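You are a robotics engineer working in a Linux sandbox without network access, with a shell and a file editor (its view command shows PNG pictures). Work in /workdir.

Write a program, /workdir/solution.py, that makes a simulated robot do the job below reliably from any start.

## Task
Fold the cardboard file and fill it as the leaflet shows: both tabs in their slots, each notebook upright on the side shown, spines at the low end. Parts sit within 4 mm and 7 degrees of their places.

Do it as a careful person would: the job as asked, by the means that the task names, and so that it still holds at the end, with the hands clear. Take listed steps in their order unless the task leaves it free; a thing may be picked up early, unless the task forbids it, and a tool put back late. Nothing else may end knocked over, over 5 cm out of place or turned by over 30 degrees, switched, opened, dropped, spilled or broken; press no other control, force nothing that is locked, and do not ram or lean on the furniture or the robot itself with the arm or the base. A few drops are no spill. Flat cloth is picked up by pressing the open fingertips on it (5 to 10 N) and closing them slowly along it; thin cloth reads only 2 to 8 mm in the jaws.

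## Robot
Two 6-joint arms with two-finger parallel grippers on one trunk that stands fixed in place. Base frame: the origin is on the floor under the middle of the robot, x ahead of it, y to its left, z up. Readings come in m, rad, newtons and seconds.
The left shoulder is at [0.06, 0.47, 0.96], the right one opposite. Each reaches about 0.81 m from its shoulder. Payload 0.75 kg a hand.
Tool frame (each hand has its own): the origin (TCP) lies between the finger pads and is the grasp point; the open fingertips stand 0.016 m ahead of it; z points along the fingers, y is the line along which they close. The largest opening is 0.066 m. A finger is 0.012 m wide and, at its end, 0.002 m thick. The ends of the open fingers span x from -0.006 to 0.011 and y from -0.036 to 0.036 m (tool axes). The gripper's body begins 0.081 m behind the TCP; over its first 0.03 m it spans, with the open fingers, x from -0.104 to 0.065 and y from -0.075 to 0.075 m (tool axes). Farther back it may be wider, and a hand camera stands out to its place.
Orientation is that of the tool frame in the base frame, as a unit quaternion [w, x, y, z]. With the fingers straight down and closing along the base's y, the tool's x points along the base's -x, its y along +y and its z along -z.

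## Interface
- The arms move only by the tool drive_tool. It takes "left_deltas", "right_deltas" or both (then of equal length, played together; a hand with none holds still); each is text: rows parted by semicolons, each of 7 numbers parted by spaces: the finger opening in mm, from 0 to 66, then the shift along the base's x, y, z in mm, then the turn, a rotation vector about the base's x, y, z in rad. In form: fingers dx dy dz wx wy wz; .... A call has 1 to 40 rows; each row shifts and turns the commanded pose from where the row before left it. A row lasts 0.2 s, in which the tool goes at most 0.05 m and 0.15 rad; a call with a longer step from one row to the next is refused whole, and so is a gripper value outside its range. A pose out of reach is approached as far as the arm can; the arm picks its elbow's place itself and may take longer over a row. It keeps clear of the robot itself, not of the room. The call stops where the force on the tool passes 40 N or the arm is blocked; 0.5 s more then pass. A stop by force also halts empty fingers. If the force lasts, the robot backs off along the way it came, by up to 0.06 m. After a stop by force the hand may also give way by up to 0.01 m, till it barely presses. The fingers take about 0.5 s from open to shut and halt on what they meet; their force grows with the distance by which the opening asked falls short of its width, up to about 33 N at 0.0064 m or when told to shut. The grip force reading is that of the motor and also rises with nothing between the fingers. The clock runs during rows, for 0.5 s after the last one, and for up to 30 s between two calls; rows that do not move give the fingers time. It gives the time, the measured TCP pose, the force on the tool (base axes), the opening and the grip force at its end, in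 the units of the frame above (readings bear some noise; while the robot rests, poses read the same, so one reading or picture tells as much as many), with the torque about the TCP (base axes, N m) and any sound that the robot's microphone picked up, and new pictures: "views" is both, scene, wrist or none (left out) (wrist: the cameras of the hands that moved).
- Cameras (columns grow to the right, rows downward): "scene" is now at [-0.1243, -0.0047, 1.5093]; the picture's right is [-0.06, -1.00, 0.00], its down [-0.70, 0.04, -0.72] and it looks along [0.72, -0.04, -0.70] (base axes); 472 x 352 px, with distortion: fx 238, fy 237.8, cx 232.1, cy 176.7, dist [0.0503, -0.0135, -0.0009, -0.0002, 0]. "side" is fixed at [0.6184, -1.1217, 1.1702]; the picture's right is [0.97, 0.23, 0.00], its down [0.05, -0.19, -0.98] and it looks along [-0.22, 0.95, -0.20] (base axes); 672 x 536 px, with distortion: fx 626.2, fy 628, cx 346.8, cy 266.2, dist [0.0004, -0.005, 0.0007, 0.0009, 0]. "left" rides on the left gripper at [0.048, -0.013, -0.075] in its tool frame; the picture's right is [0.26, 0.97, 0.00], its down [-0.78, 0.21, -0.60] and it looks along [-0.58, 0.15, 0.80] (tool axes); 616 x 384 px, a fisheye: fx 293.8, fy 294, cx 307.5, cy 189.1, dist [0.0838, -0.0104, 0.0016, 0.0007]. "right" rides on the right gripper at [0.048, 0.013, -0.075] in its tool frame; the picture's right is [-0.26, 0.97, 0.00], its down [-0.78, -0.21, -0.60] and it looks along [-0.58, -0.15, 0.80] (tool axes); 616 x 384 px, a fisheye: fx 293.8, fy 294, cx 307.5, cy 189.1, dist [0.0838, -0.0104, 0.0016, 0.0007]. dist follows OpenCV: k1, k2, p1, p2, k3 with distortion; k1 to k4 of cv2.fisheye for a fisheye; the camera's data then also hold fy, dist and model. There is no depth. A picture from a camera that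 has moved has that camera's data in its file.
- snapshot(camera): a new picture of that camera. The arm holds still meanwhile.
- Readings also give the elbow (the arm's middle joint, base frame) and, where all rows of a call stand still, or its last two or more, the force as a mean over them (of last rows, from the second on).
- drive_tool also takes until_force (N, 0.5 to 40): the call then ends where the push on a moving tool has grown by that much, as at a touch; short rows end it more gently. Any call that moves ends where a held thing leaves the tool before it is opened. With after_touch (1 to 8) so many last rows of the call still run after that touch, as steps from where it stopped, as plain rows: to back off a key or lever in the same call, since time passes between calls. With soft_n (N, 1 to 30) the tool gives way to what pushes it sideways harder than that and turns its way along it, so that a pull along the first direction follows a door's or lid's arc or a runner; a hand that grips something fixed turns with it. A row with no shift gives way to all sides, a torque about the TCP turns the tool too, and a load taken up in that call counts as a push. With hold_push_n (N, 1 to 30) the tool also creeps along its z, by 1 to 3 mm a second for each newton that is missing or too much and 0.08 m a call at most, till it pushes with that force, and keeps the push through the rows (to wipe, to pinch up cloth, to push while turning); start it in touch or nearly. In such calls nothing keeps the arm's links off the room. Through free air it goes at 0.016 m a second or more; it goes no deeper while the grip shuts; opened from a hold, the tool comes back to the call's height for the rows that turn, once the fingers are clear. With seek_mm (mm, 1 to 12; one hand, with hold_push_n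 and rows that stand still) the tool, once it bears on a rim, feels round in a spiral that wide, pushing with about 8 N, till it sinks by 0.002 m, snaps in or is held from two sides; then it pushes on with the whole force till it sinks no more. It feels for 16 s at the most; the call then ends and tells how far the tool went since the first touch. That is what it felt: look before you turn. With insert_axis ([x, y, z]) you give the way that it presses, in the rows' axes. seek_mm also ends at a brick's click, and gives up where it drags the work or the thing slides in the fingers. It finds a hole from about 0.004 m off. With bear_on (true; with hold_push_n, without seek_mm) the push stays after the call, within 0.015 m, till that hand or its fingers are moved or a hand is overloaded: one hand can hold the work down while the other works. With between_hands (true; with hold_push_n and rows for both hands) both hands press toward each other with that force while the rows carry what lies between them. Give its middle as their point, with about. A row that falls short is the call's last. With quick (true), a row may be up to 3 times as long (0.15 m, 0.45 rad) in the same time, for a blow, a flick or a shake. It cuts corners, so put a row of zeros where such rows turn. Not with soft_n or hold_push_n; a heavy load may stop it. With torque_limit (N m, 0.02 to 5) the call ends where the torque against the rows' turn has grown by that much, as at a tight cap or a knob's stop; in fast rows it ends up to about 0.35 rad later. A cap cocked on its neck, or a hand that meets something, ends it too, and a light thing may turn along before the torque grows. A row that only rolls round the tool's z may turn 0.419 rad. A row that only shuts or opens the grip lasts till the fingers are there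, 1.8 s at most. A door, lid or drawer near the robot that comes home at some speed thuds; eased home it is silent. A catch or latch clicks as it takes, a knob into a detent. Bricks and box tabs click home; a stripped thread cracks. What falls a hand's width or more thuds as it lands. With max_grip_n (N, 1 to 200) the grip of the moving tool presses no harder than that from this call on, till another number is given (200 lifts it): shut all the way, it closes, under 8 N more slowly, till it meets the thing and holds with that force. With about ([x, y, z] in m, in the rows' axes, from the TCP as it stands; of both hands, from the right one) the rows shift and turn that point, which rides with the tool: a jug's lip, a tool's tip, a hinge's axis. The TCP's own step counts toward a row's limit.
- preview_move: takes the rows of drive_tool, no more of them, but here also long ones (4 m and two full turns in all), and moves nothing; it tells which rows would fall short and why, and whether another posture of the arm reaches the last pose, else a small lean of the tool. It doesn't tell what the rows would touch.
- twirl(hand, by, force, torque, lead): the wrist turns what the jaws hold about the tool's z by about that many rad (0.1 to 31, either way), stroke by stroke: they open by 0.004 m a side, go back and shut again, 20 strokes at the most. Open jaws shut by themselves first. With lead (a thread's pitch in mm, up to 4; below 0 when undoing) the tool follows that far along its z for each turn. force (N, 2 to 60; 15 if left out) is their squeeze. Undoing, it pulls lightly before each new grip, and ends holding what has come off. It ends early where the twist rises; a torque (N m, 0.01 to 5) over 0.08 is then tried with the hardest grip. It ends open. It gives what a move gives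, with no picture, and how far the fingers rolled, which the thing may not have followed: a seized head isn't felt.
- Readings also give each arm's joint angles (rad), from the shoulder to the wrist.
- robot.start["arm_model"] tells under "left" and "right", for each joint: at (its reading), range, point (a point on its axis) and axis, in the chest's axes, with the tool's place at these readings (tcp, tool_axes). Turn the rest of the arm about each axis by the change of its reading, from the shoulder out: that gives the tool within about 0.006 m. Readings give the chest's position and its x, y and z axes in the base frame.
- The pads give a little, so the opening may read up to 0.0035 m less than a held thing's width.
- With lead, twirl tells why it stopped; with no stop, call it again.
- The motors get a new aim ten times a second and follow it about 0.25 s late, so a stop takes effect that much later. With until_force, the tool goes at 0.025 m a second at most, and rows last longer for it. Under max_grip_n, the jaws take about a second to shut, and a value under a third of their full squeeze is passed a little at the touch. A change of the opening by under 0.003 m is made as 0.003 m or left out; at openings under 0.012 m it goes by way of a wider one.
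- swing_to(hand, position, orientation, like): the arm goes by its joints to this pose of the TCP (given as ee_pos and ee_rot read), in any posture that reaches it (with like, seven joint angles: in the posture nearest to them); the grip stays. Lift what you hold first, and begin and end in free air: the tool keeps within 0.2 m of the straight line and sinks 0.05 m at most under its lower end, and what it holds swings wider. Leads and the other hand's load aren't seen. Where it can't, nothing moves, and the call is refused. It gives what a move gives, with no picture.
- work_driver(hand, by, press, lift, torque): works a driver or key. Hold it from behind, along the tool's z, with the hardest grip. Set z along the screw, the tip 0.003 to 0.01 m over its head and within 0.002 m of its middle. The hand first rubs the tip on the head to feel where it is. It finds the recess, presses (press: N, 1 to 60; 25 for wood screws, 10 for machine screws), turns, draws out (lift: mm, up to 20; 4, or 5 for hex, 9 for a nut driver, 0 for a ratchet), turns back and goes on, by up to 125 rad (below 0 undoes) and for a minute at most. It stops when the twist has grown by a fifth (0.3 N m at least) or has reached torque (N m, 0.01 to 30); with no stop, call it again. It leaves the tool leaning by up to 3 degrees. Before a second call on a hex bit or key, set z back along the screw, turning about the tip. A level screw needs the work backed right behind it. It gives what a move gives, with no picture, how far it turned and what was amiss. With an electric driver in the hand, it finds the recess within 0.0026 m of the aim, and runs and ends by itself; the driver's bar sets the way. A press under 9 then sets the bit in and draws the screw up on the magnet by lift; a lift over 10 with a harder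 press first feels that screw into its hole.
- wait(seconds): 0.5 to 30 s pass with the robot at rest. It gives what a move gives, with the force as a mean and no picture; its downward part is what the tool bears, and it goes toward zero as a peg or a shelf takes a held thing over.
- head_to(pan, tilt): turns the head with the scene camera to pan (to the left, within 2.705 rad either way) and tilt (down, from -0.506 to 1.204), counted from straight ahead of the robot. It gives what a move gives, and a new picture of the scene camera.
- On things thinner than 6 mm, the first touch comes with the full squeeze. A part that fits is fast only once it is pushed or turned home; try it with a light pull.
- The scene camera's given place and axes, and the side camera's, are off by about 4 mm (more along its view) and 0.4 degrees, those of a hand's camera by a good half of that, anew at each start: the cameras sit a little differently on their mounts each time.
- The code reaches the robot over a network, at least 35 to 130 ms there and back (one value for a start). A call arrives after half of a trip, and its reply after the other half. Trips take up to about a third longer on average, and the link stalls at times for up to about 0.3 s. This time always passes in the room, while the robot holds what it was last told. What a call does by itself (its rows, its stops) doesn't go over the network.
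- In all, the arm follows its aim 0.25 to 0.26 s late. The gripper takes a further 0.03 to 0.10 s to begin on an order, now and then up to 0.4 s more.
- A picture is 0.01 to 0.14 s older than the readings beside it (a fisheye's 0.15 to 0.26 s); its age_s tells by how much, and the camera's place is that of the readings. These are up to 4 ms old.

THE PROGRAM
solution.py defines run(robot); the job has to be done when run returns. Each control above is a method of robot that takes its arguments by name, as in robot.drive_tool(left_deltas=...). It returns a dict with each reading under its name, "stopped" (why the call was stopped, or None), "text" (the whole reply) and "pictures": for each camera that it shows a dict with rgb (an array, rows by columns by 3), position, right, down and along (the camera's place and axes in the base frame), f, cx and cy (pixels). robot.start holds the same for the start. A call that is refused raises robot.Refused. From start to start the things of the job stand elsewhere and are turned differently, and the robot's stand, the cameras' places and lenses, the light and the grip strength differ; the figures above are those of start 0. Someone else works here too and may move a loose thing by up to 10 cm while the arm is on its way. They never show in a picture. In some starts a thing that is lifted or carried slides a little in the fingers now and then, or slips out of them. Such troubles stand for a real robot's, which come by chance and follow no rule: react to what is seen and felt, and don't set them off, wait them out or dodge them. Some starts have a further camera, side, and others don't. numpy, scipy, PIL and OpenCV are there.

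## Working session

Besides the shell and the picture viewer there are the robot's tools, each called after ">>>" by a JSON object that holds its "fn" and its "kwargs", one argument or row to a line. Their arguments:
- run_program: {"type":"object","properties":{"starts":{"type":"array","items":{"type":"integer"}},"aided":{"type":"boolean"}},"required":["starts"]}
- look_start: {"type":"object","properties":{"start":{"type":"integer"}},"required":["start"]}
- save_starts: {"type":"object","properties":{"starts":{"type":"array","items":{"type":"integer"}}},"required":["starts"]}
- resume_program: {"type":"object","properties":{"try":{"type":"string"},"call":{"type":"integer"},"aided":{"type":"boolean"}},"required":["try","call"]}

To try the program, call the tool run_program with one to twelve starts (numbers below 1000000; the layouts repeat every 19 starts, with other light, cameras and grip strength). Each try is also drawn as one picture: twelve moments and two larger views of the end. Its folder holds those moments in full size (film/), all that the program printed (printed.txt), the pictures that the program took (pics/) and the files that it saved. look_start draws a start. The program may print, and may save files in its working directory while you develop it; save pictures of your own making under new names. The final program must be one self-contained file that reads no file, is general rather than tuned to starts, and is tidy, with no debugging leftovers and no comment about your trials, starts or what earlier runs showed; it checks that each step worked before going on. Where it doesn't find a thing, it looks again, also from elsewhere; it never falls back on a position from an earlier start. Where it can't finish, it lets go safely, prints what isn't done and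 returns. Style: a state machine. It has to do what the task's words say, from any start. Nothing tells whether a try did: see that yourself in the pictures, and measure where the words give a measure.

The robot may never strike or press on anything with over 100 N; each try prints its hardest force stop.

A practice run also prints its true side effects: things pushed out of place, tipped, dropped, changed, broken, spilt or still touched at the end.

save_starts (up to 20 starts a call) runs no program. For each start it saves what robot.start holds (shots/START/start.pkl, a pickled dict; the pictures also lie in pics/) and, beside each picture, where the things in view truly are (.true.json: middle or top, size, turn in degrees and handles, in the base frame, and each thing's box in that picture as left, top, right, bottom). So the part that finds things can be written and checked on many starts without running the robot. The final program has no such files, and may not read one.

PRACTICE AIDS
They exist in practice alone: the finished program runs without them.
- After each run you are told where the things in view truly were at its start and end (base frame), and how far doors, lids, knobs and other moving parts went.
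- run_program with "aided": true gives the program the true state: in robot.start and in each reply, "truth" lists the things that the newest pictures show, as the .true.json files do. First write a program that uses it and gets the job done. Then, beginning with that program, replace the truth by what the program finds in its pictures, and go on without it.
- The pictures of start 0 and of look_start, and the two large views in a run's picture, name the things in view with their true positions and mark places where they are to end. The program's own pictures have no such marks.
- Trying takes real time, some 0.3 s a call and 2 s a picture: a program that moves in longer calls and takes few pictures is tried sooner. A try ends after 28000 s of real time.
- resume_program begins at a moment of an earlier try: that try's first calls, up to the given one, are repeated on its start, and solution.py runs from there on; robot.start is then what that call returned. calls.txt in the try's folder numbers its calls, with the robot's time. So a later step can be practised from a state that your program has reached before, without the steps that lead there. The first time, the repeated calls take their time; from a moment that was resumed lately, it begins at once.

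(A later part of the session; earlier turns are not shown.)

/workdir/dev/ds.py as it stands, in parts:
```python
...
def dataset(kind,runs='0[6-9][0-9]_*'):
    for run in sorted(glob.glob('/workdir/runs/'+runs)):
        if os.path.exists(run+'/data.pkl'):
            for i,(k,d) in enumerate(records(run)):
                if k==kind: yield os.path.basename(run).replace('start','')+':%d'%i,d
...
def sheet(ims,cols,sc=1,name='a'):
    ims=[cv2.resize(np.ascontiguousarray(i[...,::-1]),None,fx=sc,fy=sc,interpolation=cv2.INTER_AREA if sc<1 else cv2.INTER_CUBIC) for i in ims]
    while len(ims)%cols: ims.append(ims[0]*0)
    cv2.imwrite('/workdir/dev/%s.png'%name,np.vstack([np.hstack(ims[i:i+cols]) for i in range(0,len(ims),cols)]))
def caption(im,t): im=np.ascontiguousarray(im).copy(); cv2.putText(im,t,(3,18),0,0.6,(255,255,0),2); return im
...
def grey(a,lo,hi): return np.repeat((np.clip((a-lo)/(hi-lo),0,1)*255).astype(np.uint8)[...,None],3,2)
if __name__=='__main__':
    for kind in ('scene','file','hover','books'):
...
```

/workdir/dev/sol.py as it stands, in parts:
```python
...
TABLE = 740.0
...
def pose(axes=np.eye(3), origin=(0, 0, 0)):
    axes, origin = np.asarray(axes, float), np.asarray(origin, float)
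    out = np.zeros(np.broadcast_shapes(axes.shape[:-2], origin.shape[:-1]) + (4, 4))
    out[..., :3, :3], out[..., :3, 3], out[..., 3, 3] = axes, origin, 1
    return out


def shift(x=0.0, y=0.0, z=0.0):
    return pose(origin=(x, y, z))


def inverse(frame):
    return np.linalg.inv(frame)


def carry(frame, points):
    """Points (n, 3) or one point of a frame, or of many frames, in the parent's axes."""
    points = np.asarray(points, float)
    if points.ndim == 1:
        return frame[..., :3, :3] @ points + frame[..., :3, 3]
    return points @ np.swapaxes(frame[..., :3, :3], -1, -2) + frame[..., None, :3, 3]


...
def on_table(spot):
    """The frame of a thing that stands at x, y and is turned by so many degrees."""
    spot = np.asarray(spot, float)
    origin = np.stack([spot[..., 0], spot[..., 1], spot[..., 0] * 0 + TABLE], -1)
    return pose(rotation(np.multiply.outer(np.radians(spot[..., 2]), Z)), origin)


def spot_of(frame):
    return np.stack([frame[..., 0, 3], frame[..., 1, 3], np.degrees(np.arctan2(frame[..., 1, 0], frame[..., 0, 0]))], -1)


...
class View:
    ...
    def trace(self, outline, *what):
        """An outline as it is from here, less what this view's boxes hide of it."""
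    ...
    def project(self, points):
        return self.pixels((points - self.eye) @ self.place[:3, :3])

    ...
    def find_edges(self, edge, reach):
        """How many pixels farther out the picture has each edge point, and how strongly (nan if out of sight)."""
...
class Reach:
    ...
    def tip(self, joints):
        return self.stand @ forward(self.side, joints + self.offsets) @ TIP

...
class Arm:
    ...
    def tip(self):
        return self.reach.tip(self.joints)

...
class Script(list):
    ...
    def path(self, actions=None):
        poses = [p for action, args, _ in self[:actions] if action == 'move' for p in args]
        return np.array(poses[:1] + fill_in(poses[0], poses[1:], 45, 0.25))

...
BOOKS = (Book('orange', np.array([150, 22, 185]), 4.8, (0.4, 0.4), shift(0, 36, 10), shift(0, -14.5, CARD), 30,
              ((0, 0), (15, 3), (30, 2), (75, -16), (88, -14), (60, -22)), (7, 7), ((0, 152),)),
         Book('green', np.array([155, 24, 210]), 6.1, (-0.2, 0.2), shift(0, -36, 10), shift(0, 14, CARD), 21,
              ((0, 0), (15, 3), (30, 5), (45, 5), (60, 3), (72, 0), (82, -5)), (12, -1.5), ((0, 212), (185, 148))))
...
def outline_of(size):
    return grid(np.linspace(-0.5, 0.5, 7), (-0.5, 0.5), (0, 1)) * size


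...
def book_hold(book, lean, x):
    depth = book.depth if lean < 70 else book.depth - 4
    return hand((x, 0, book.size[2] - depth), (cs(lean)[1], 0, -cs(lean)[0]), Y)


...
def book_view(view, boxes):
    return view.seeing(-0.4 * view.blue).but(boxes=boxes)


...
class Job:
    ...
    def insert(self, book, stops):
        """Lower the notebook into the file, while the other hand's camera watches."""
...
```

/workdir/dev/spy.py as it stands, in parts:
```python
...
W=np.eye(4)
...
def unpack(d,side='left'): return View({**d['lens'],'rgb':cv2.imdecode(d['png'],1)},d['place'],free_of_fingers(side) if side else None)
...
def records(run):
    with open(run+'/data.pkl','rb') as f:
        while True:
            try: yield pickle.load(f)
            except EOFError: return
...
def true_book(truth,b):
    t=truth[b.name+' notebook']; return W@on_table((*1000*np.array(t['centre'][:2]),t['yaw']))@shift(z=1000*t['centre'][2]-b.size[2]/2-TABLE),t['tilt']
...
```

```bash
cd /workdir; for d in runs/083_*; do echo $d; cut -c1-200 $d/out.txt; done; cat /tmp/pl3.txt
```

```text
runs/083_start213
virtual [480. -20. -10.] 1.3029896446570866
  43 begin 
   orange r2 true tilt 0.0 err -1.8,3.1,-3.7 yaw -0.4 seen 1.2,0.9  
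   orange held2 true @0.1,6.2,155.5 yaw 0.1 tilt 1.0 err 1.0,-2.0,-3.5 yaw -0.8 seen -0.6,0.4  
   orange held2 true @-2.2,7.8,137.5 yaw 1.1 tilt 1.0 err -0.4,-1.6,-1.6 yaw -0.2 seen -0.4,-0.9  
   orange l2 true @0.1,0.1,-0.5 yaw 0.1 tilt 0.0 err 0.3,-3.4,-1.6 yaw -1.1 seen -1.2,0.9  
   orange l2 true @0.2,5.2,-0.5 yaw 1.1 tilt 0.0 err -0.5,-5.6,-4.3 yaw -0.5 seen -0.6,1.0  
 100 orange:((75,-16),(0,152),0)(0.43) 
   orange l2 true @0.2,5.2,-0.5 yaw 1.1 tilt 0.0 err -0.1,-2.7,0.9 yaw -0.1 seen -1.2,-0.2  
   green r2 true tilt 0.0 err -0.6,2.4,-2.7 yaw -0.6 seen 0.8,0.4  
   green held4 true @-184.1,13.9,148.0 yaw 0.1 tilt 1.0 FAILED 
 154 green:((60,3),(185,148),70)(0.32) RECOVER(the green notebook is not where it should be)
   orange l2 true @0.2,5.2,-0.5 yaw 1.1 tilt 0.0 err -0.0,-3.9,0.5 yaw -0.3 seen -1.9,0.2  
   green r2 true tilt 2.0 err 0.4,2.6,-3.7 yaw 0.3 seen 0.1,-1.6  
 179 green:((60,3),(185,148),0)(0.32) slip RECOVER(the green notebook slipped from the fingers)
   orange l2 true @0.2,5.2,-0.5 yaw 1.1 tilt 0.0 err 1.6,-4.1,0.3 yaw 0.1 seen -1.8,-1.0  
   green r2 true tilt 2.0 err 0.6,1.9,-4.7 yaw 0.3 seen 0.1,-1.9  
   green held2 true @-185.8,11.6,150.0 yaw 0.1 tilt 1.0 err -6.8,-2.8,-2.5 yaw -2.6 seen -1.1,7.3  
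   green held4 true @7.0,1.3,115.0 yaw 2.1 tilt 6.0 FAILED 
 243 green:((72,0),(185,148),0)(0.41) RECOVER(the green notebook is not where it should be)
   orange l2 true @-0.6,4.1,-0.5 yaw 2.1 tilt 0.0 err 0.7,-2.2,1.6 yaw -0.4 seen -1.5,-0.2  
   green r2 true tilt 2.0 err 0.0,2.7,-4.0 yaw -0.7 seen 0.1,-1.9  
   green held2 true @-162.4,11.7,149.0 yaw 0.1 tilt 14.0 err -0.5,-1.7,-3.4 yaw 0.5 seen -0.3,-14.1  
END green:((72,0),(185,148),70)(0.36) STOP the force on the tool passed its limit at 40 N STOP the force on the tool passed its limit at 40 N STOP the force on the tool passed its limit at 40 N STOP t
runs/083_start214
virtual [ 260. -140.   80.] 1.3940000000000001
  43 begin 
   orange r2 true tilt 0.0 err -1.1,0.2,-1.2 yaw -0.5 seen 0.7,0.7  
   orange held4 true @1.6,6.9,154.5 yaw 0.5 tilt 1.0 err -0.3,-2.7,-8.2 yaw -0.2 seen -1.7,0.0  REFUSED swing_to it found no way there; nothing moved
   orange held2 true @-0.7,8.5,144.5 yaw 0.5 tilt 1.0 err 1.6,-0.5,-9.3 yaw -0.9 seen -1.4,0.8  
   orange l2 true @-0.9,3.4,0.5 yaw 0.5 tilt 0.0 err 0.1,-4.1,-5.0 yaw -2.2 seen -0.2,1.7  
  98 orange:((0,0),(0,152),0)(0.41) 
   orange l2 true @-1.2,5.4,-0.5 yaw 0.5 tilt 0.0 err -0.1,-1.7,-1.4 yaw -0.3 seen -1.0,0.6  
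   orange r2 true tilt 0.0 err 2.1,0.2,-0.6 yaw -0.5 seen 0.3,-0.1  
   orange held2 true @-2.2,5.2,153.5 yaw 0.5 tilt 1.0 err -0.7,-5.1,-3.6 yaw -0.4 seen 0.6,0.8  
   orange held2 true @0.8,11.8,139.5 yaw 0.5 tilt 1.0 err -1.5,1.1,0.8 yaw -0.9 seen -1.8,0.1  
   orange l2 true @2.6,1.0,-0.5 yaw 0.5 tilt 0.0 err 0.3,-2.9,-2.9 yaw -0.4 seen -0.1,0.2  
   orange l2 true @-4.0,3.9,-0.5 yaw 0.5 tilt 0.0 err 1.6,-3.1,-0.8 yaw -2.8 seen -0.1,-0.1  
   orange l2 true @-1.9,3.3,-0.5 yaw 2.5 tilt 0.0 err 0.9,-2.6,0.3 yaw -2.7 seen -0.2,-0.3  
 171 orange:((0,0),(0,152),70)(0.68) 
   orange l2 true @-1.9,3.3,-0.5 yaw 2.5 tilt 0.0 err 2.7,1.0,-0.4 yaw 0.1 seen 0.4,-0.9  
   orange r2 true tilt 0.0 err 1.4,-1.1,-0.0 yaw -0.3 seen -0.8,0.0  
   orange held2 true @-0.6,7.5,151.5 yaw -0.5 tilt 0.0 err 0.9,-1.1,-2.2 yaw 0.2 seen 0.3,0.1  
   orange held2 true @0.4,7.7,138.5 yaw 0.5 tilt 0.0 err -0.1,-1.9,-4.2 yaw 0.1 seen 0.3,-0.4  
   orange l2 true @-2.9,3.1,-0.5 yaw -0.5 tilt 0.0 err 2.0,2.2,-1.3 yaw -2.6 seen -0.1,-0.6  
   orange l2 true @-1.9,-2.8,-0.5 yaw 2.5 tilt 0.0 err 8.4,2.9,1.3 yaw -2.1 seen 0.2,-3.0  
   orange l2 true @-5.5,-5.5,-0.5 yaw 2.5 tilt 0.0 err 2.6,-0.8,-0.1 yaw 1.9 seen -0.2,-0.8  
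   orange l2 true @-1.9,3.3,-0.5 yaw -1.5 tilt 0.0 err 6.9,0.6,-1.0 yaw -0.5 seen 0.1,-3.2  
 258 orange:((15,3),(0,152),0)(0.82) 
   orange l2 true @-1.9,3.3,-0.5 yaw -1.5 tilt 0.0 err 0.6,-0.5,0.5 yaw -0.4 seen -0.9,0.2  
   green r2 true tilt 0.0 err -0.2,1.6,-2.6 yaw 0.4 seen 0.6,0.4  
   green held1 true @-1.2,13.4,214.0 yaw -0.5 tilt 1.0 err 5.8,0.2,6.0 yaw 0.6 seen -0.3,-0.8  
   green held4 true @-6.3,-4.7,129.0 yaw -0.5 tilt 1.0 FAILED 
 315 green:((0,0),(0,212),0)(0.35) RECOVER(the green notebook is not where it should be) RECOVER(the green notebook does not go down)
   orange l2 true @-2.4,0.1,0.5 yaw -1.5 tilt 2.0 err -0.6,-1.8,-1.0 yaw -0.5 seen 0.7,0.7  
   green r2 true tilt 0.0 err 0.6,0.0,-0.8 yaw -0.6 seen -0.4,-0.2  
 329 green RECOVER(no room to green)
   orange l2 true @-2.4,0.1,0.5 yaw -1.5 tilt 2.0 err 1.3,-0.6,-0.0 yaw -0.2 seen 1.2,-0.0  
   green r2 true tilt 0.0 err 0.7,-0.2,-0.9 yaw -0.7 seen -0.3,0.1  
END green  sim 580 real 835 cpu 115
runs/083_start217
virtual [ 360. -120.  130.] 1.3029896446570883
  45 begin 
   orange r2 true tilt 0.0 err 0.7,0.7,-0.2 yaw -0.5 seen 0.8,0.0  
   orange held2 true @-2.2,7.2,150.5 yaw -0.1 tilt 1.0 err 1.1,0.9,-1.8 yaw 0.6 seen -0.4,0.3  
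   orange held2 true @-0.1,6.7,137.5 yaw -0.1 tilt 0.0 err 1.8,-0.0,1.4 yaw -0.2 seen 0.5,-0.1  
   orange l2 true @-2.2,-2.0,-0.5 yaw -0.1 tilt 0.0 err 3.5,0.0,-1.5 yaw -0.2 seen -0.1,-1.5  
   orange l2 true @-3.4,4.2,-0.5 yaw 0.9 tilt 0.0 err 0.1,0.2,-0.9 yaw -0.3 seen 0.2,0.1  
   orange l2 true @-0.6,-3.3,-0.5 yaw -0.1 tilt 0.0 err 2.7,0.2,-1.4 yaw -0.6 seen -0.5,-0.9  
   orange l2 true @-5.2,0.5,-0.5 yaw 0.9 tilt 0.0 err 3.2,-1.5,3.3 yaw 0.6 seen 0.3,-0.2  
 128 orange:((75,-16),(0,152),0)(0.30) 
   orange l2 true @-5.2,0.5,-0.5 yaw 0.9 tilt 0.0 err 4.0,-0.5,-1.4 yaw -0.1 seen -0.4,-1.4  
   green r2 true tilt 0.0 err 0.3,-0.1,-1.5 yaw -0.5 seen 0.1,0.6  
 155 green:((45,5),(0,212),70)(0.46) STOP the arm was blocked; the commanded pose is now the RECOVER(the green notebook met something)
   orange l2 true @-5.2,0.5,-0.5 yaw 0.9 tilt 0.0 err 3.0,-0.9,-0.8 yaw 0.4 seen -0.5,-1.1  
   green r2 true tilt 0.0 err 2.9,-1.8,-1.8 yaw -0.2 seen -0.7,-0.6  
 182 green:((45,5),(185,148),70)(0.31) STOP the arm was blocked; the commanded pose is now the RECOVER(the green notebook met something)
   orange l2 true @-5.2,0.5,-0.5 yaw 0.9 tilt 0.0 err 0.3,-1.9,-1.4 yaw 0.2 seen -1.0,0.1  
   orange r2 true tilt 0.0 err 0.8,-3.5,-0.8 yaw -0.2 seen -1.7,0.3  
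   orange held2 true @1.1,9.6,149.5 yaw -0.1 tilt 1.0 err 2.6,0.1,-2.9 yaw 1.1 seen 1.8,-1.7  
   orange held2 true @-4.3,6.3,140.5 yaw -1.1 tilt 1.0 err -1.8,-2.3,-7.1 yaw -0.1 seen -0.5,0.5  
   orange l2 true @0.9,3.2,-0.5 yaw -0.1 tilt 0.0 err -1.6,-1.6,-5.1 yaw -1.2 seen -0.6,-0.4  
 235 orange:((0,0),(0,152),0)(0.59) 
   orange l2 true @0.9,3.2,-0.5 yaw -0.1 tilt 0.0 err 1.8,0.4,-1.5 yaw -0.0 seen -0.1,-0.6  
   orange r2 true tilt 0.0 err 2.2,-0.1,2.3 yaw 0.7 seen -0.7,-1.2  
   orange held2 true @-2.9,6.4,150.5 yaw -0.1 tilt 2.0 err 5.8,-0.1,6.1 yaw -0.4 seen 0.6,0.8  
   orange held2 true @-4.4,7.7,128.5 yaw -0.1 tilt 1.0 err -1.4,0.8,-4.7 yaw 0.9 seen 0.7,0.4  
   orange l2 true @1.8,1.1,-0.5 yaw -1.1 tilt 0.0 err 2.3,-0.7,-1.8 yaw -0.6 seen -0.6,-1.5  
   orange l2 true @-6.6,0.4,-0.5 yaw 0.9 tilt 0.0 err 4.5,-0.3,-2.4 yaw 1.4 seen 0.2,-2.1  
   orange l2 true @-5.0,-2.3,-0.5 yaw -1.1 tilt 0.0 err 0.3,0.7,0.7 yaw -1.7 seen -0.0,0.2  
   orange l2 true @2.7,-0.9,-0.5 yaw 1.9 tilt 0.0 err -0.4,2.0,-3.1 yaw -0.5 seen 0.3,-0.2  
 320 orange:((0,0),(0,152),70)(0.60) 
   orange l2 true @2.7,-0.9,-0.5 yaw 1.9 tilt 0.0 err 1.9,-0.4,-1.6 yaw -0.5 seen -0.4,-1.0  
   green r2 true tilt 0.0 err 3.3,-2.0,-0.8 yaw 0.3 seen -0.6,-1.0  
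 347 green:((60,3),(0,212),0)(0.53) STOP the arm was blocked; the commanded pose is now the RECOVER(the green notebook met something)
   orange l2 true @2.7,-0.9,-0.5 yaw 1.9 tilt 0.0 err 3.0,-0.8,-1.7 yaw -0.4 seen -0.8,-1.3  
   green r2 true tilt 0.0 err -0.4,-0.4,-0.8 yaw 0.2 seen -0.0,0.6  
END green:((60,3),(0,212),70)(0.53) STOP the arm was blocked; the commanded pose is now the sim 627 real 855 cpu 110
runs/083_start224
virtual [ 260. -120.  100.] 1.3940000000000001
  45 begin 
   orange r2 true tilt 0.0 err -0.0,0.6,-1.4 yaw -0.7 seen 0.4,0.8  
   orange held2 true @0.8,6.8,150.5 yaw 0.2 tilt 1.0 err -1.8,-3.2,-6.0 yaw 0.0 seen -0.2,-0.8  
   orange held2 true @1.3,9.7,144.5 yaw 0.2 tilt 0.0 err -0.9,-2.4,-1.0 yaw 0.1 seen 0.3,-0.2  
   orange l2 true @-0.0,1.8,-0.5 yaw 0.2 tilt 0.0 err 0.3,0.0,0.5 yaw 1.6 seen -0.2,0.1  
   orange l3 true @1.9,1.5,-0.5 yaw -2.8 tilt 0.0 err -0.2,-0.7,0.5 yaw 3.0 seen -0.1,0.4  
   orange l2 true @0.8,0.7,-0.5 yaw -2.8 tilt 0.0 err 0.1,-0.4,0.5 yaw 2.4 seen -0.1,0.1  
 118 orange:((0,0),(0,152),0)(0.41) 
   orange l2 true @0.8,0.7,-0.5 yaw -2.8 tilt 0.0 err 2.1,1.2,-0.8 yaw 0.2 seen 0.2,-0.5  
   orange r2 true tilt 0.0 err 0.2,0.4,2.4 yaw 0.2 seen 0.2,0.6  
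   orange held2 true @2.9,7.4,152.5 yaw 0.2 tilt 1.0 err -2.5,-3.8,-9.5 yaw 0.0 seen -0.2,-0.6  
   orange held2 true @0.3,9.9,143.5 yaw 0.2 tilt 1.0 err -0.1,-1.7,-5.0 yaw -0.1 seen -1.0,1.2  
   orange l2 true @0.6,5.8,-0.5 yaw 0.2 tilt 0.0 err 0.3,-1.9,-2.5 yaw 0.0 seen 0.1,-0.0  
   orange l2 true @0.4,-1.3,-0.5 yaw 0.2 tilt 0.0 err -0.2,-2.3,-3.6 yaw -0.3 seen -0.1,0.2  
   orange l2 true @2.8,6.4,-0.5 yaw 0.2 tilt 0.0 err -0.1,-0.7,0.5 yaw 0.3 seen 0.3,-0.0  
   orange l2 true @-2.0,-3.9,-0.5 yaw -0.8 tilt 0.0 err -0.5,-3.1,-3.4 yaw -0.3 seen -0.2,0.4  
 202 orange:((0,0),(0,152),70)(0.47) 
   orange l2 true @-2.0,-3.9,-0.5 yaw -0.8 tilt 0.0 err -0.4,0.2,-0.7 yaw -0.5 seen 0.1,0.5  
   orange r4 true tilt 0.0 FAILED 
 220  RECOVER(the orange notebook is not where it should be)
   orange l2 true @-2.0,-3.9,-0.5 yaw -0.8 tilt 0.0 err 1.2,1.0,0.7 yaw -0.5 seen 0.8,-0.1  
   green r4 true tilt 0.0 FAILED 
 237  RECOVER(the green notebook is not where it should be)
   orange l2 true @-2.0,-3.9,-0.5 yaw -0.8 tilt 0.0 err 1.0,0.6,0.0 yaw -0.5 seen -0.1,-0.3  
   orange r2 true tilt 0.0 err 2.9,-0.1,-0.3 yaw 1.1 seen 0.7,-1.1  
   orange held2 true @-4.3,6.6,148.5 yaw -0.8 tilt 1.0 err 0.5,-0.8,-2.4 yaw 0.6 seen -0.5,1.9  
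   orange held2 true @-0.0,7.9,142.5 yaw 0.2 tilt 1.0 err -0.3,-1.5,-5.0 yaw -0.6 seen 0.4,-0.6  
   orange l2 true @0.1,2.8,-0.5 yaw 0.2 tilt 0.0 err -0.4,-2.0,-1.9 yaw 0.3 seen -0.4,0.9  
 292 orange:((15,3),(0,152),0)(0.30) 
   orange l2 true @0.1,2.8,-0.5 yaw 0.2 tilt 0.0 err 1.3,1.6,-0.2 yaw -0.4 seen 0.3,0.1  
   green r2 true tilt 0.0 err 3.4,2.8,-1.0 yaw -0.1 seen 1.4,0.3  
   green unseen FAILED 
 339 green:((0,0),(185,148),0)(0.49) RECOVER(the left hand finds no place to look from)
   orange l2 true @0.1,2.8,-0.5 yaw 0.2 tilt 0.0 err 1.9,2.7,0.5 yaw -0.2 seen 1.0,-0.2  
   green r2 true tilt 0.0 err 1.0,0.2,-1.6 yaw -1.4 seen 1.0,1.2  
   green held2 true @-1.5,12.1,214.0 yaw 0.2 tilt 1.0 err 0.2,-1.2,-1.6 yaw 0.2 seen 0.3,-1.8  
   green held2 true @1.9,-3.7,138.0 yaw 0.2 tilt 1.0 err 7.8,-0.6,4.5 yaw 2.7 seen 0.9,-2.5  
   green l2 true @-5.6,-0.3,0.0 yaw -2.8 tilt 0.0 err 9.8,5.4,6.4 yaw -3.4 seen -1.4,1.4  
END green:((0,0),(0,212),0)(0.34)  sim 688 real 944 cpu 118
13 [424 199 -73]: 9>l[420 220 -20] 13>l[380 120 -100] 17>l[360 100 110] 20:((88,-14),(0,152),0)(0.32) 21:((60,3),(0,212),70)(0.29) 142s
0 [371 168 -71]: 1>l[420 140 -70] 9>l[400 200 -30] 13>l[380 40 -110] 19>l[380 40 130] 20:((75,-16),(0,152),0)(0.19) 21:((72,0),(0,212),70)(0.13) 147s
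```

```bash
cd /workdir; cat > dev/bk.py <<'EOF'
from ds import *
import spy
def books(runs='08[3-9]_*'):
    for run in sorted(glob.glob('/workdir/runs/'+runs)):
        for i,(k,d) in enumerate(records(run)):
            if k=='W': spy.W[:]=d['W']
            if k=='book':
                b=[x for x in BOOKS if x.name==d['book']][0]; d['b']=b; d['T'],d['tilt']=true_book(d['truth'],b); yield os.path.basename(run).replace('start','')+':%d'%i,d
if __name__=='__main__':
    for t,d in books('083_start2[12][47]'):
        if d['side']=='left' and d['read'][2,3]<1120 and np.linalg.norm(d['read'][:2,3]-d['T'][:2,3])<60:
            P=inverse(on_table(d['state'][:3])@d['b'].place); bottom=lambda tip:(tip@inverse(book_hold(d['b'],0,0)))
            hold=inverse(on_table(spot_of(d['T']))@shift(z=d['T'][2,3]-TABLE))@d['tip']; hold0=inverse(pose(d['tip'][:3,:3].T@on_table(d['state'][:3])[:3,:3]))
            low=lambda tip:(P@tip@inverse(d['tip'])@pose(origin=d['tip'][:3,3]-155*Z))[:3,3]
            print(t,'H' if d['held'] else ' ','true',(P@d['T'])[:3,3],'cmd',(P@d['tip'])[:3,3],'read',(P@d['read'])[:3,3],'read low',low(d['read']),'true-readlow',((P@d['T'])[:3,3]-low(d['read']))[:2])
EOF
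python3 dev/bk.py
```

```text
083_214:6 H true [  1.6   6.9 151.5] cmd [ -0.   7. 304.] read [ -0.4   7.3 304.1] read low [ -0.8   7.6 149.1] true-readlow [ 2.4 -0.7]
083_214:7 H true [ -0.7   8.5 141.5] cmd [ -1.3   7.7 295.8] read [ -0.5   7.2 296.5] read low [ -0.4   7.9 141.5] true-readlow [-0.3  0.6]
083_214:8   true [-0.9  3.4 -2.5] cmd [ -3.2  -2.  159. ] read [ -2.8  -1.7 156.8] read low [-2.7 -1.3  1.8] true-readlow [1.8 4.7]
083_214:12 H true [ -2.2   5.2 150.5] cmd [ -0.   7. 304.] read [  0.    5.6 303.5] read low [ -0.9   5.3 148.5] true-readlow [-1.3 -0.1]
083_214:13 H true [  0.8  11.8 136.5] cmd [  2.   14.5 292.1] read [  4.5  12.5 289.9] read low [  3.1  12.5 134.9] true-readlow [-2.3 -0.7]
083_214:14   true [ 2.6  1.  -3.5] cmd [  2.6  -0.3 150.3] read [  6.4  -0.6 150.8] read low [ 8.7 -0.9 -4.2] true-readlow [-6.2  1.9]
083_214:15   true [-4.   3.9 -3.5] cmd [ -0.4   1.5 152.1] read [  0.8   1.8 151. ] read low [ 2.1  2.5 -4. ] true-readlow [-6.1  1.4]
083_214:16   true [-1.9  3.3 -3.5] cmd [  2.    0.6 152. ] read [  2.7   0.3 150.8] read low [ 4.1  0.7 -4.2] true-readlow [-6.   2.6]
083_214:20 H true [ -0.6   7.5 148.5] cmd [  3.   7. 304.] read [  4.7   6.4 301.7] read low [  3.7   6.  146.7] true-readlow [-4.2  1.5]
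083_214:21 H true [  0.4   7.7 135.5] cmd [  2.5   7.9 292.7] read [  4.5   7.4 289.7] read low [  4.    6.8 134.7] true-readlow [-3.6  0.9]
083_214:22   true [-2.9  3.1 -3.5] cmd [  2.6   2.3 156.9] read [  2.8   2.7 154.3] read low [ 3.   3.3 -0.7] true-readlow [-5.9 -0.2]
083_214:23   true [-1.9 -2.8 -3.5] cmd [  4.4  -2.9 157.2] read [  3.3  -2.  154.9] read low [ 3.3 -1.3 -0.1] true-readlow [-5.2 -1.5]
083_214:24   true [-5.5 -5.5 -3.5] cmd [  1.4  -3.  154.9] read [  3.4  -3.  156.9] read low [ 5.  -3.3  1.9] true-readlow [-10.5  -2.2]
083_214:25   true [-1.9  3.3 -3.5] cmd [  5.4   2.6 153.9] read [  6.7   3.2 156.7] read low [7.7 2.1 1.7] true-readlow [-9.6  1.2]
083_214:30 H true [ -6.3  -4.7 126. ] cmd [ -3.4  -3.4 316. ] read [ -2.3  -3.6 315.3] read low [ -2.1  -3.6 160.3] true-readlow [-4.3 -1.1]
083_217:6 H true [ -2.2   7.2 147.5] cmd [-16.   7. 308.] read [-16.9   8.  306.5] read low [-17.7   8.1 151.5] true-readlow [15.4 -0.9]
083_217:7 H true [ -0.1   6.7 134.5] cmd [-15.2   5.6 297.2] read [-15.    5.8 295.4] read low [-15.3   5.8 140.4] true-readlow [15.2  0.9]
083_217:8   true [-2.2 -2.  -3.5] cmd [-16.8  -0.6 156.9] read [-16.9  -1.4 156.6] read low [-17.8  -1.8   1.6] true-readlow [15.6 -0.3]
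083_217:9   true [-3.4  4.2 -3.5] cmd [-16.3   1.1 157.8] read [-15.6   3.  156.6] read low [-16.1   2.8   1.6] true-readlow [12.7  1.4]
083_217:10   true [-0.6 -3.3 -3.5] cmd [-13.2  -2.9 157.6] read [-12.3  -4.3 156.6] read low [-11.8  -4.6   1.6] true-readlow [11.1  1.3]
083_217:11   true [-5.2  0.5 -3.5] cmd [-14.1  -0.5 158.3] read [-14.   -1.5 158.2] read low [-14.8  -3.5   3.2] true-readlow [9.6 4. ]
083_217:21 H true [  1.1   9.6 146.5] cmd [ -0.   7. 304.] read [  1.8   5.9 299.3] read low [  1.5   7.1 144.3] true-readlow [-0.4  2.5]
083_217:22 H true [ -4.3   6.3 137.5] cmd [ -1.8   6.4 295.5] read [ -1.8   6.3 290.7] read low [ -2.7   7.8 135.7] true-readlow [-1.6 -1.5]
083_217:23   true [ 0.9  3.2 -3.5] cmd [  3.7   1.8 160.6] read [  3.8   2.8 156.5] read low [3.8 3.8 1.5] true-readlow [-2.8 -0.6]
083_217:27 H true [ -2.9   6.4 147.5] cmd [  0.   7. 304.] read [ -0.9   6.8 304. ] read low [ -1.9   7.4 149. ] true-readlow [-1. -1.]
083_217:28 H true [ -4.4   7.7 125.5] cmd [ -3.7   8.2 285.3] read [ -3.    5.8 281.4] read low [ -3.6   7.4 126.4] true-readlow [-0.8  0.3]
083_217:29   true [ 1.8  1.1 -3.5] cmd [  1.7   0.5 160.1] read [  2.    1.7 156. ] read low [2.2 3.  1. ] true-readlow [-0.4 -1.9]
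083_217:30   true [-6.6  0.4 -3.5] cmd [ -0.6  -0.7 160.9] read [ -2.    0.5 157.2] read low [-3.2  1.6  2.3] true-readlow [-3.4 -1.1]
083_217:31   true [-5.  -2.3 -3.5] cmd [  4.3  -0.8 162.2] read [  3.1  -0.6 158.7] read low [ 2.3 -0.1  3.7] true-readlow [-7.3 -2.1]
083_217:32   true [ 2.7 -0.9 -3.5] cmd [  8.8   1.2 160.5] read [ 10.6   2.4 157.5] read low [11.   3.   2.5] true-readlow [-8.3 -3.9]
083_224:6 H true [  0.8   6.8 147.5] cmd [ -0.   7. 304.] read [  0.9   3.9 299.9] read low [ -0.4   3.9 144.9] true-readlow [1.2 2.8]
083_224:7 H true [  1.3   9.7 141.5] cmd [  1.9  10.2 297.4] read [  2.3   7.7 296.9] read low [  1.2   7.2 141.9] true-readlow [0.1 2.5]
083_224:8   true [-0.   1.8 -3.5] cmd [  1.7   3.3 152.5] read [  1.3   1.9 150.6] read low [ 0.4  1.6 -4.4] true-readlow [-0.4  0.2]
083_224:9   true [ 1.9  1.5 -3.5] cmd [  1.4   1.2 151. ] read [  1.9   0.3 148.5] read low [ 2.5  0.7 -6.5] true-readlow [-0.6  0.8]
083_224:10   true [ 0.8  0.7 -3.5] cmd [ -0.7   0.3 149.5] read [ -0.3  -0.7 147.3] read low [ 0.  -0.4 -7.7] true-readlow [0.7 1. ]
083_224:14 H true [  2.9   7.4 149.5] cmd [  0.   7. 304.] read [ -0.4   6.7 304.5] read low [ -0.4   7.4 149.5] true-readlow [3.4 0. ]
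083_224:15 H true [  0.3   9.9 140.5] cmd [  0.3  10.2 299.1] read [  0.8   8.3 297.6] read low [ -0.2   8.2 142.7] true-readlow [0.5 1.7]
083_224:16   true [ 0.6  5.8 -3.5] cmd [ -1.3   0.8 159.1] read [ -1.8   1.5 156.3] read low [-2.5  2.3  1.3] true-readlow [3.1 3.5]
083_224:17   true [ 0.4 -1.3 -3.5] cmd [ -2.3  -2.9 160.6] read [ -2.7  -3.9 158.4] read low [-3.  -3.8  3.4] true-readlow [3.4 2.5]
083_224:18   true [ 2.8  6.4 -3.5] cmd [ -2.8   0.6 163.2] read [ -1.9   3.3 158.1] read low [-2.3  4.   3.1] true-readlow [5.1 2.4]
083_224:19   true [-2.  -3.9 -3.5] cmd [ -5.5  -4.6 161.7] read [ -6.4  -5.8 159.4] read low [-7.  -6.2  4.4] true-readlow [4.9 2.3]
083_224:27 H true [ -4.3   6.6 145.5] cmd [  3.   7. 304.] read [  3.5   4.3 298.8] read low [  1.9   4.8 143.8] true-readlow [-6.2  1.8]
083_224:28 H true [ -0.    7.9 139.5] cmd [  4.6   7.6 296.1] read [  5.5   6.6 293.1] read low [  4.9   7.3 138.1] true-readlow [-4.9  0.6]
083_224:29   true [ 0.1  2.8 -3.5] cmd [  5.7   1.7 157. ] read [  5.3   2.4 154.6] read low [ 5.7  3.3 -0.4] true-readlow [-5.6 -0.5]
083_224:38 H true [  1.9  -3.7 135. ] cmd [  3.9   0.  323.5] read [  4.7  -3.4 322.8] read low [  5.   -4.2 167.8] true-readlow [-3.1  0.6]
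083_224:39   true [-5.6 -0.3 -3. ] cmd [ -2.1   5.8 179.6] read [ -2.5   3.  181. ] read low [-2.5  1.2 26. ] true-readlow [-3.2 -1.6]
```

```bash
cd /workdir; cat > dev/vb.py <<'EOF'
from bk import *
def crop(v,P,size=240,sc=1.5):
    c=np.clip(np.median(P,0).astype(int)-size//2,0,(616-size,384-size)); return cv2.resize(v.rgb[c[1]:c[1]+size,c[0]:c[0]+size],None,fx=sc,fy=sc,interpolation=cv2.INTER_CUBIC),lambda P:(P-c+.5)*sc-.5
if __name__=='__main__':
    ims=[]
    for t,d in books():
        if t in sys.argv[1:]:
            for p in d['views'][:2]:
                v=unpack(p,d['side']); w=book_view(v,d['boxes']); F=d['T'] if d['found'] is None else d['found']; e=w.trace(book_outline,d['b'],F); m,pk=w.find_edges(e,3); P=v.project(e.points)
                im,f=crop(v,v.project(carry(F,outline_of(d['b'].size))))
                for (x,y),g in zip(f(P),(pk>.25)&(abs(m)<1.3)): cv2.circle(im,(int(round(x)),int(round(y))),1,(0,0,255) if g else (255,0,255),-1)
                ims.append(caption(im,t))
    sheet(ims,4)
EOF
python3 - <<'EOF'
import sys; sys.path.insert(0,'/workdir/dev')
from bk import *
print([(t[4:],d['book'][0]) for t,d in books() if d['found'] is None])
EOF
python3 dev/vb.py 083_214:23 083_224:39 083_213:12 083_214:30 083_217:11 083_224:14
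```

```text
[('213:13', 'g'), ('213:21', 'g'), ('214:30', 'g'), ('224:21', 'o'), ('224:23', 'g'), ('224:33', 'g')]
```

View /workdir/dev/a.png

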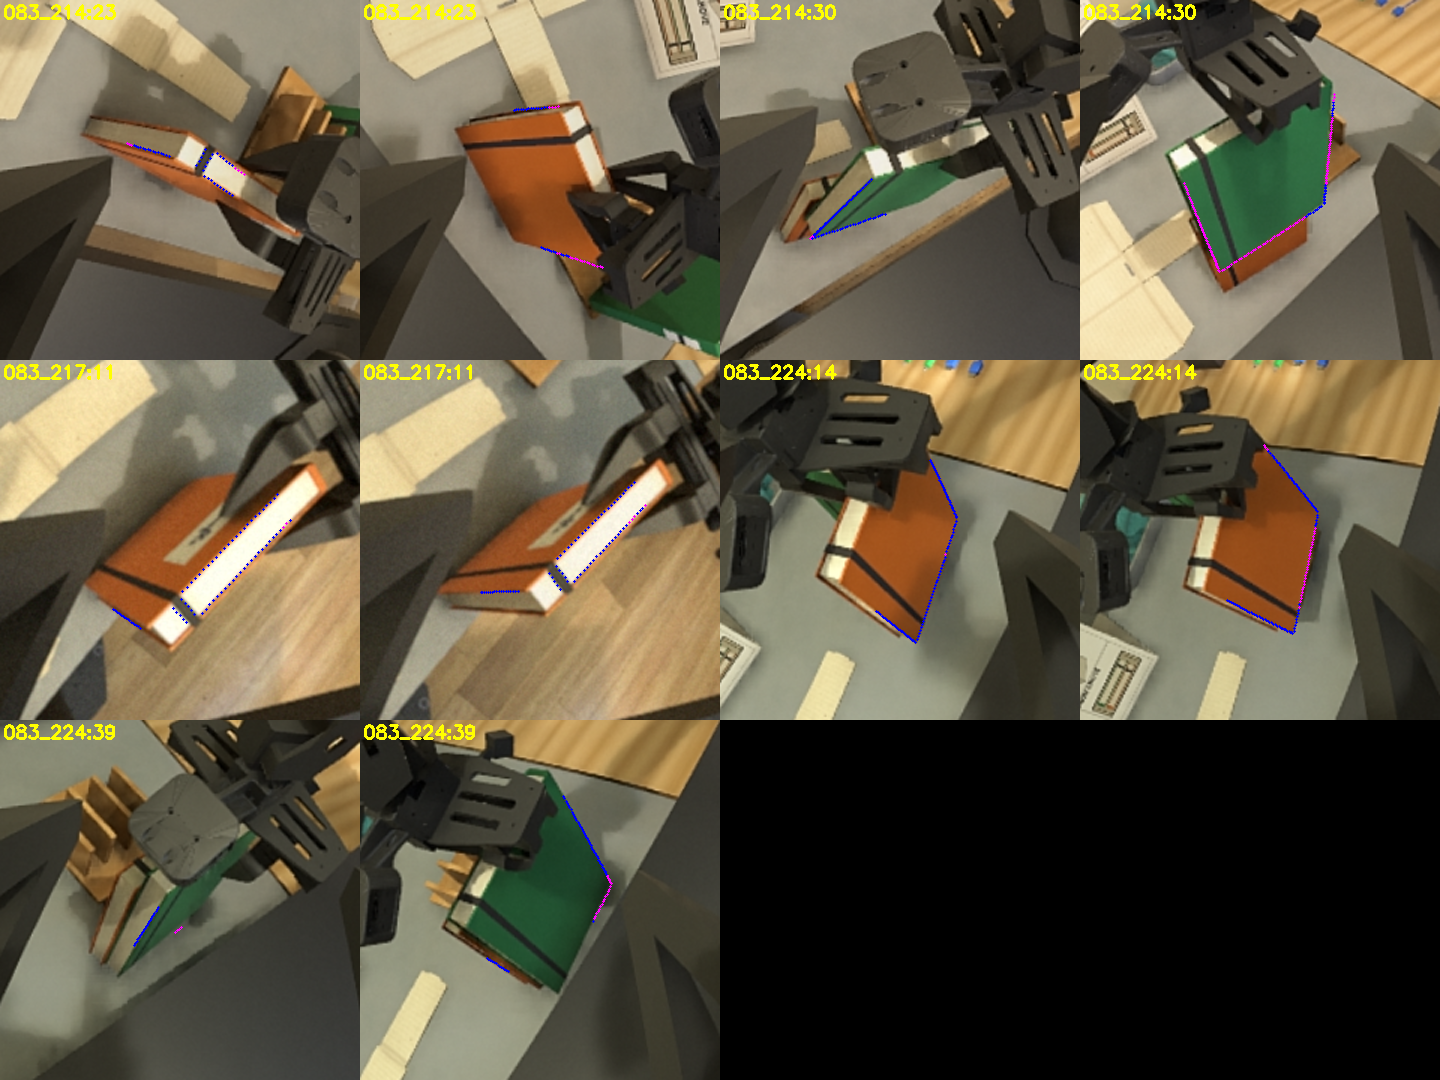

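```bash
cd /workdir && ls src dev && wc -l src/*.py && cat solution.py
```

```text
dev:
S.pkl
__pycache__
a.png
an1.py
an2.py
an3.py
an4.py
bk.py
blank.py
bot.py
build.py
cal1.pkl
cal1.py
cal2.py
cal3.py
cal4.py
cal5.py
cal6.py
ds.py
e.py
e1.py
ed.py
fit0.py
gap1.py
geo.py
leaf.py
leaf2.py
lib.py
m_left0.png
m_left1.png
m_scene0.png
m_scene1.png
m_side0.png
m_side1.png
o
ops.py
ops2.py
ops_old.py
p1.txt
p2.txt
pf.py
pl1.py
pl2.py
pl3.py
plan.py
rp.py
show.py
sol.py
spy.py
src_072
src_077
src_081
src_082
src_083
t1.py
t2.py
t3.py
tb.py
tf.py
th.py
top.py
ts.py
vb.py
vf.py
views.py
vs.py

src:
10_base.py
20_kin.py
30_card.py
40_view.py
45_fit.py
50_room.py
55_arm.py
57_cal.py
60_moves.py
65_books.py
68_survey.py
70_plan.py
75_eyes.py
80_job.py
   128 src/10_base.py
    66 src/20_kin.py
   178 src/30_card.py
   196 src/40_view.py
   105 src/45_fit.py
   121 src/50_room.py
   188 src/55_arm.py
   108 src/57_cal.py
   399 src/60_moves.py
   134 src/65_books.py
   120 src/68_survey.py
   107 src/70_plan.py
   122 src/75_eyes.py
   281 src/80_job.py
  2253 total
import sys; sys.path.insert(0,'/workdir/dev')
from spy import *
import spy
class VEyes(SpyEyes):
    def find_file(s,arm,guesses,*a): j=s.job; s.robot.pr('%4d'%s.robot.r._n,j.doing,' '.join(s.robot.notes)); s.robot.notes.clear(); j.doing=''; return j.state
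    def follow_file(s,views,state,boxes): return state
class Virtual(Logged):
    def __init__(s,robot):
        super().__init__(robot); s.eyes=VEyes(robot,s.room); s.eyes.job=s; s.eyes.views=[]
    def calibrate(s):
        nxt=super().calibrate(); flat=s.state; st=flat
        for f in ALL: st=altered(st,f.result)
        spots=SPOTS[s.room.holds(shape_of(st),SPOTS)]
        spots=spots[card_distance(flat,carry(on_table(spots),grid(np.arange(-80,81,20),(-30,30),[3]))).min((1,2))>22]
        m=s.planner.rank_spots([BOOKS[0]],st,spots); st[:3]=spots[m.argmax()]; s.robot.pr('virtual',st[:3],m.max()); s.believe(st); s.slides=9
        spy.true_file=lambda th,old:(st,0,[]); return nxt
ALL=list(FOLDS)
def run(robot):
    sol.FOLDS.clear(); sol.BOOKS=BOOKS=tuple(b._replace(place=up(b.place,-3)) for b in sol.BOOKS); spy.BOOKS=BOOKS; globals()['BOOKS']=BOOKS
    launch(robot,Virtual,MOST_TROUBLES=3)
```

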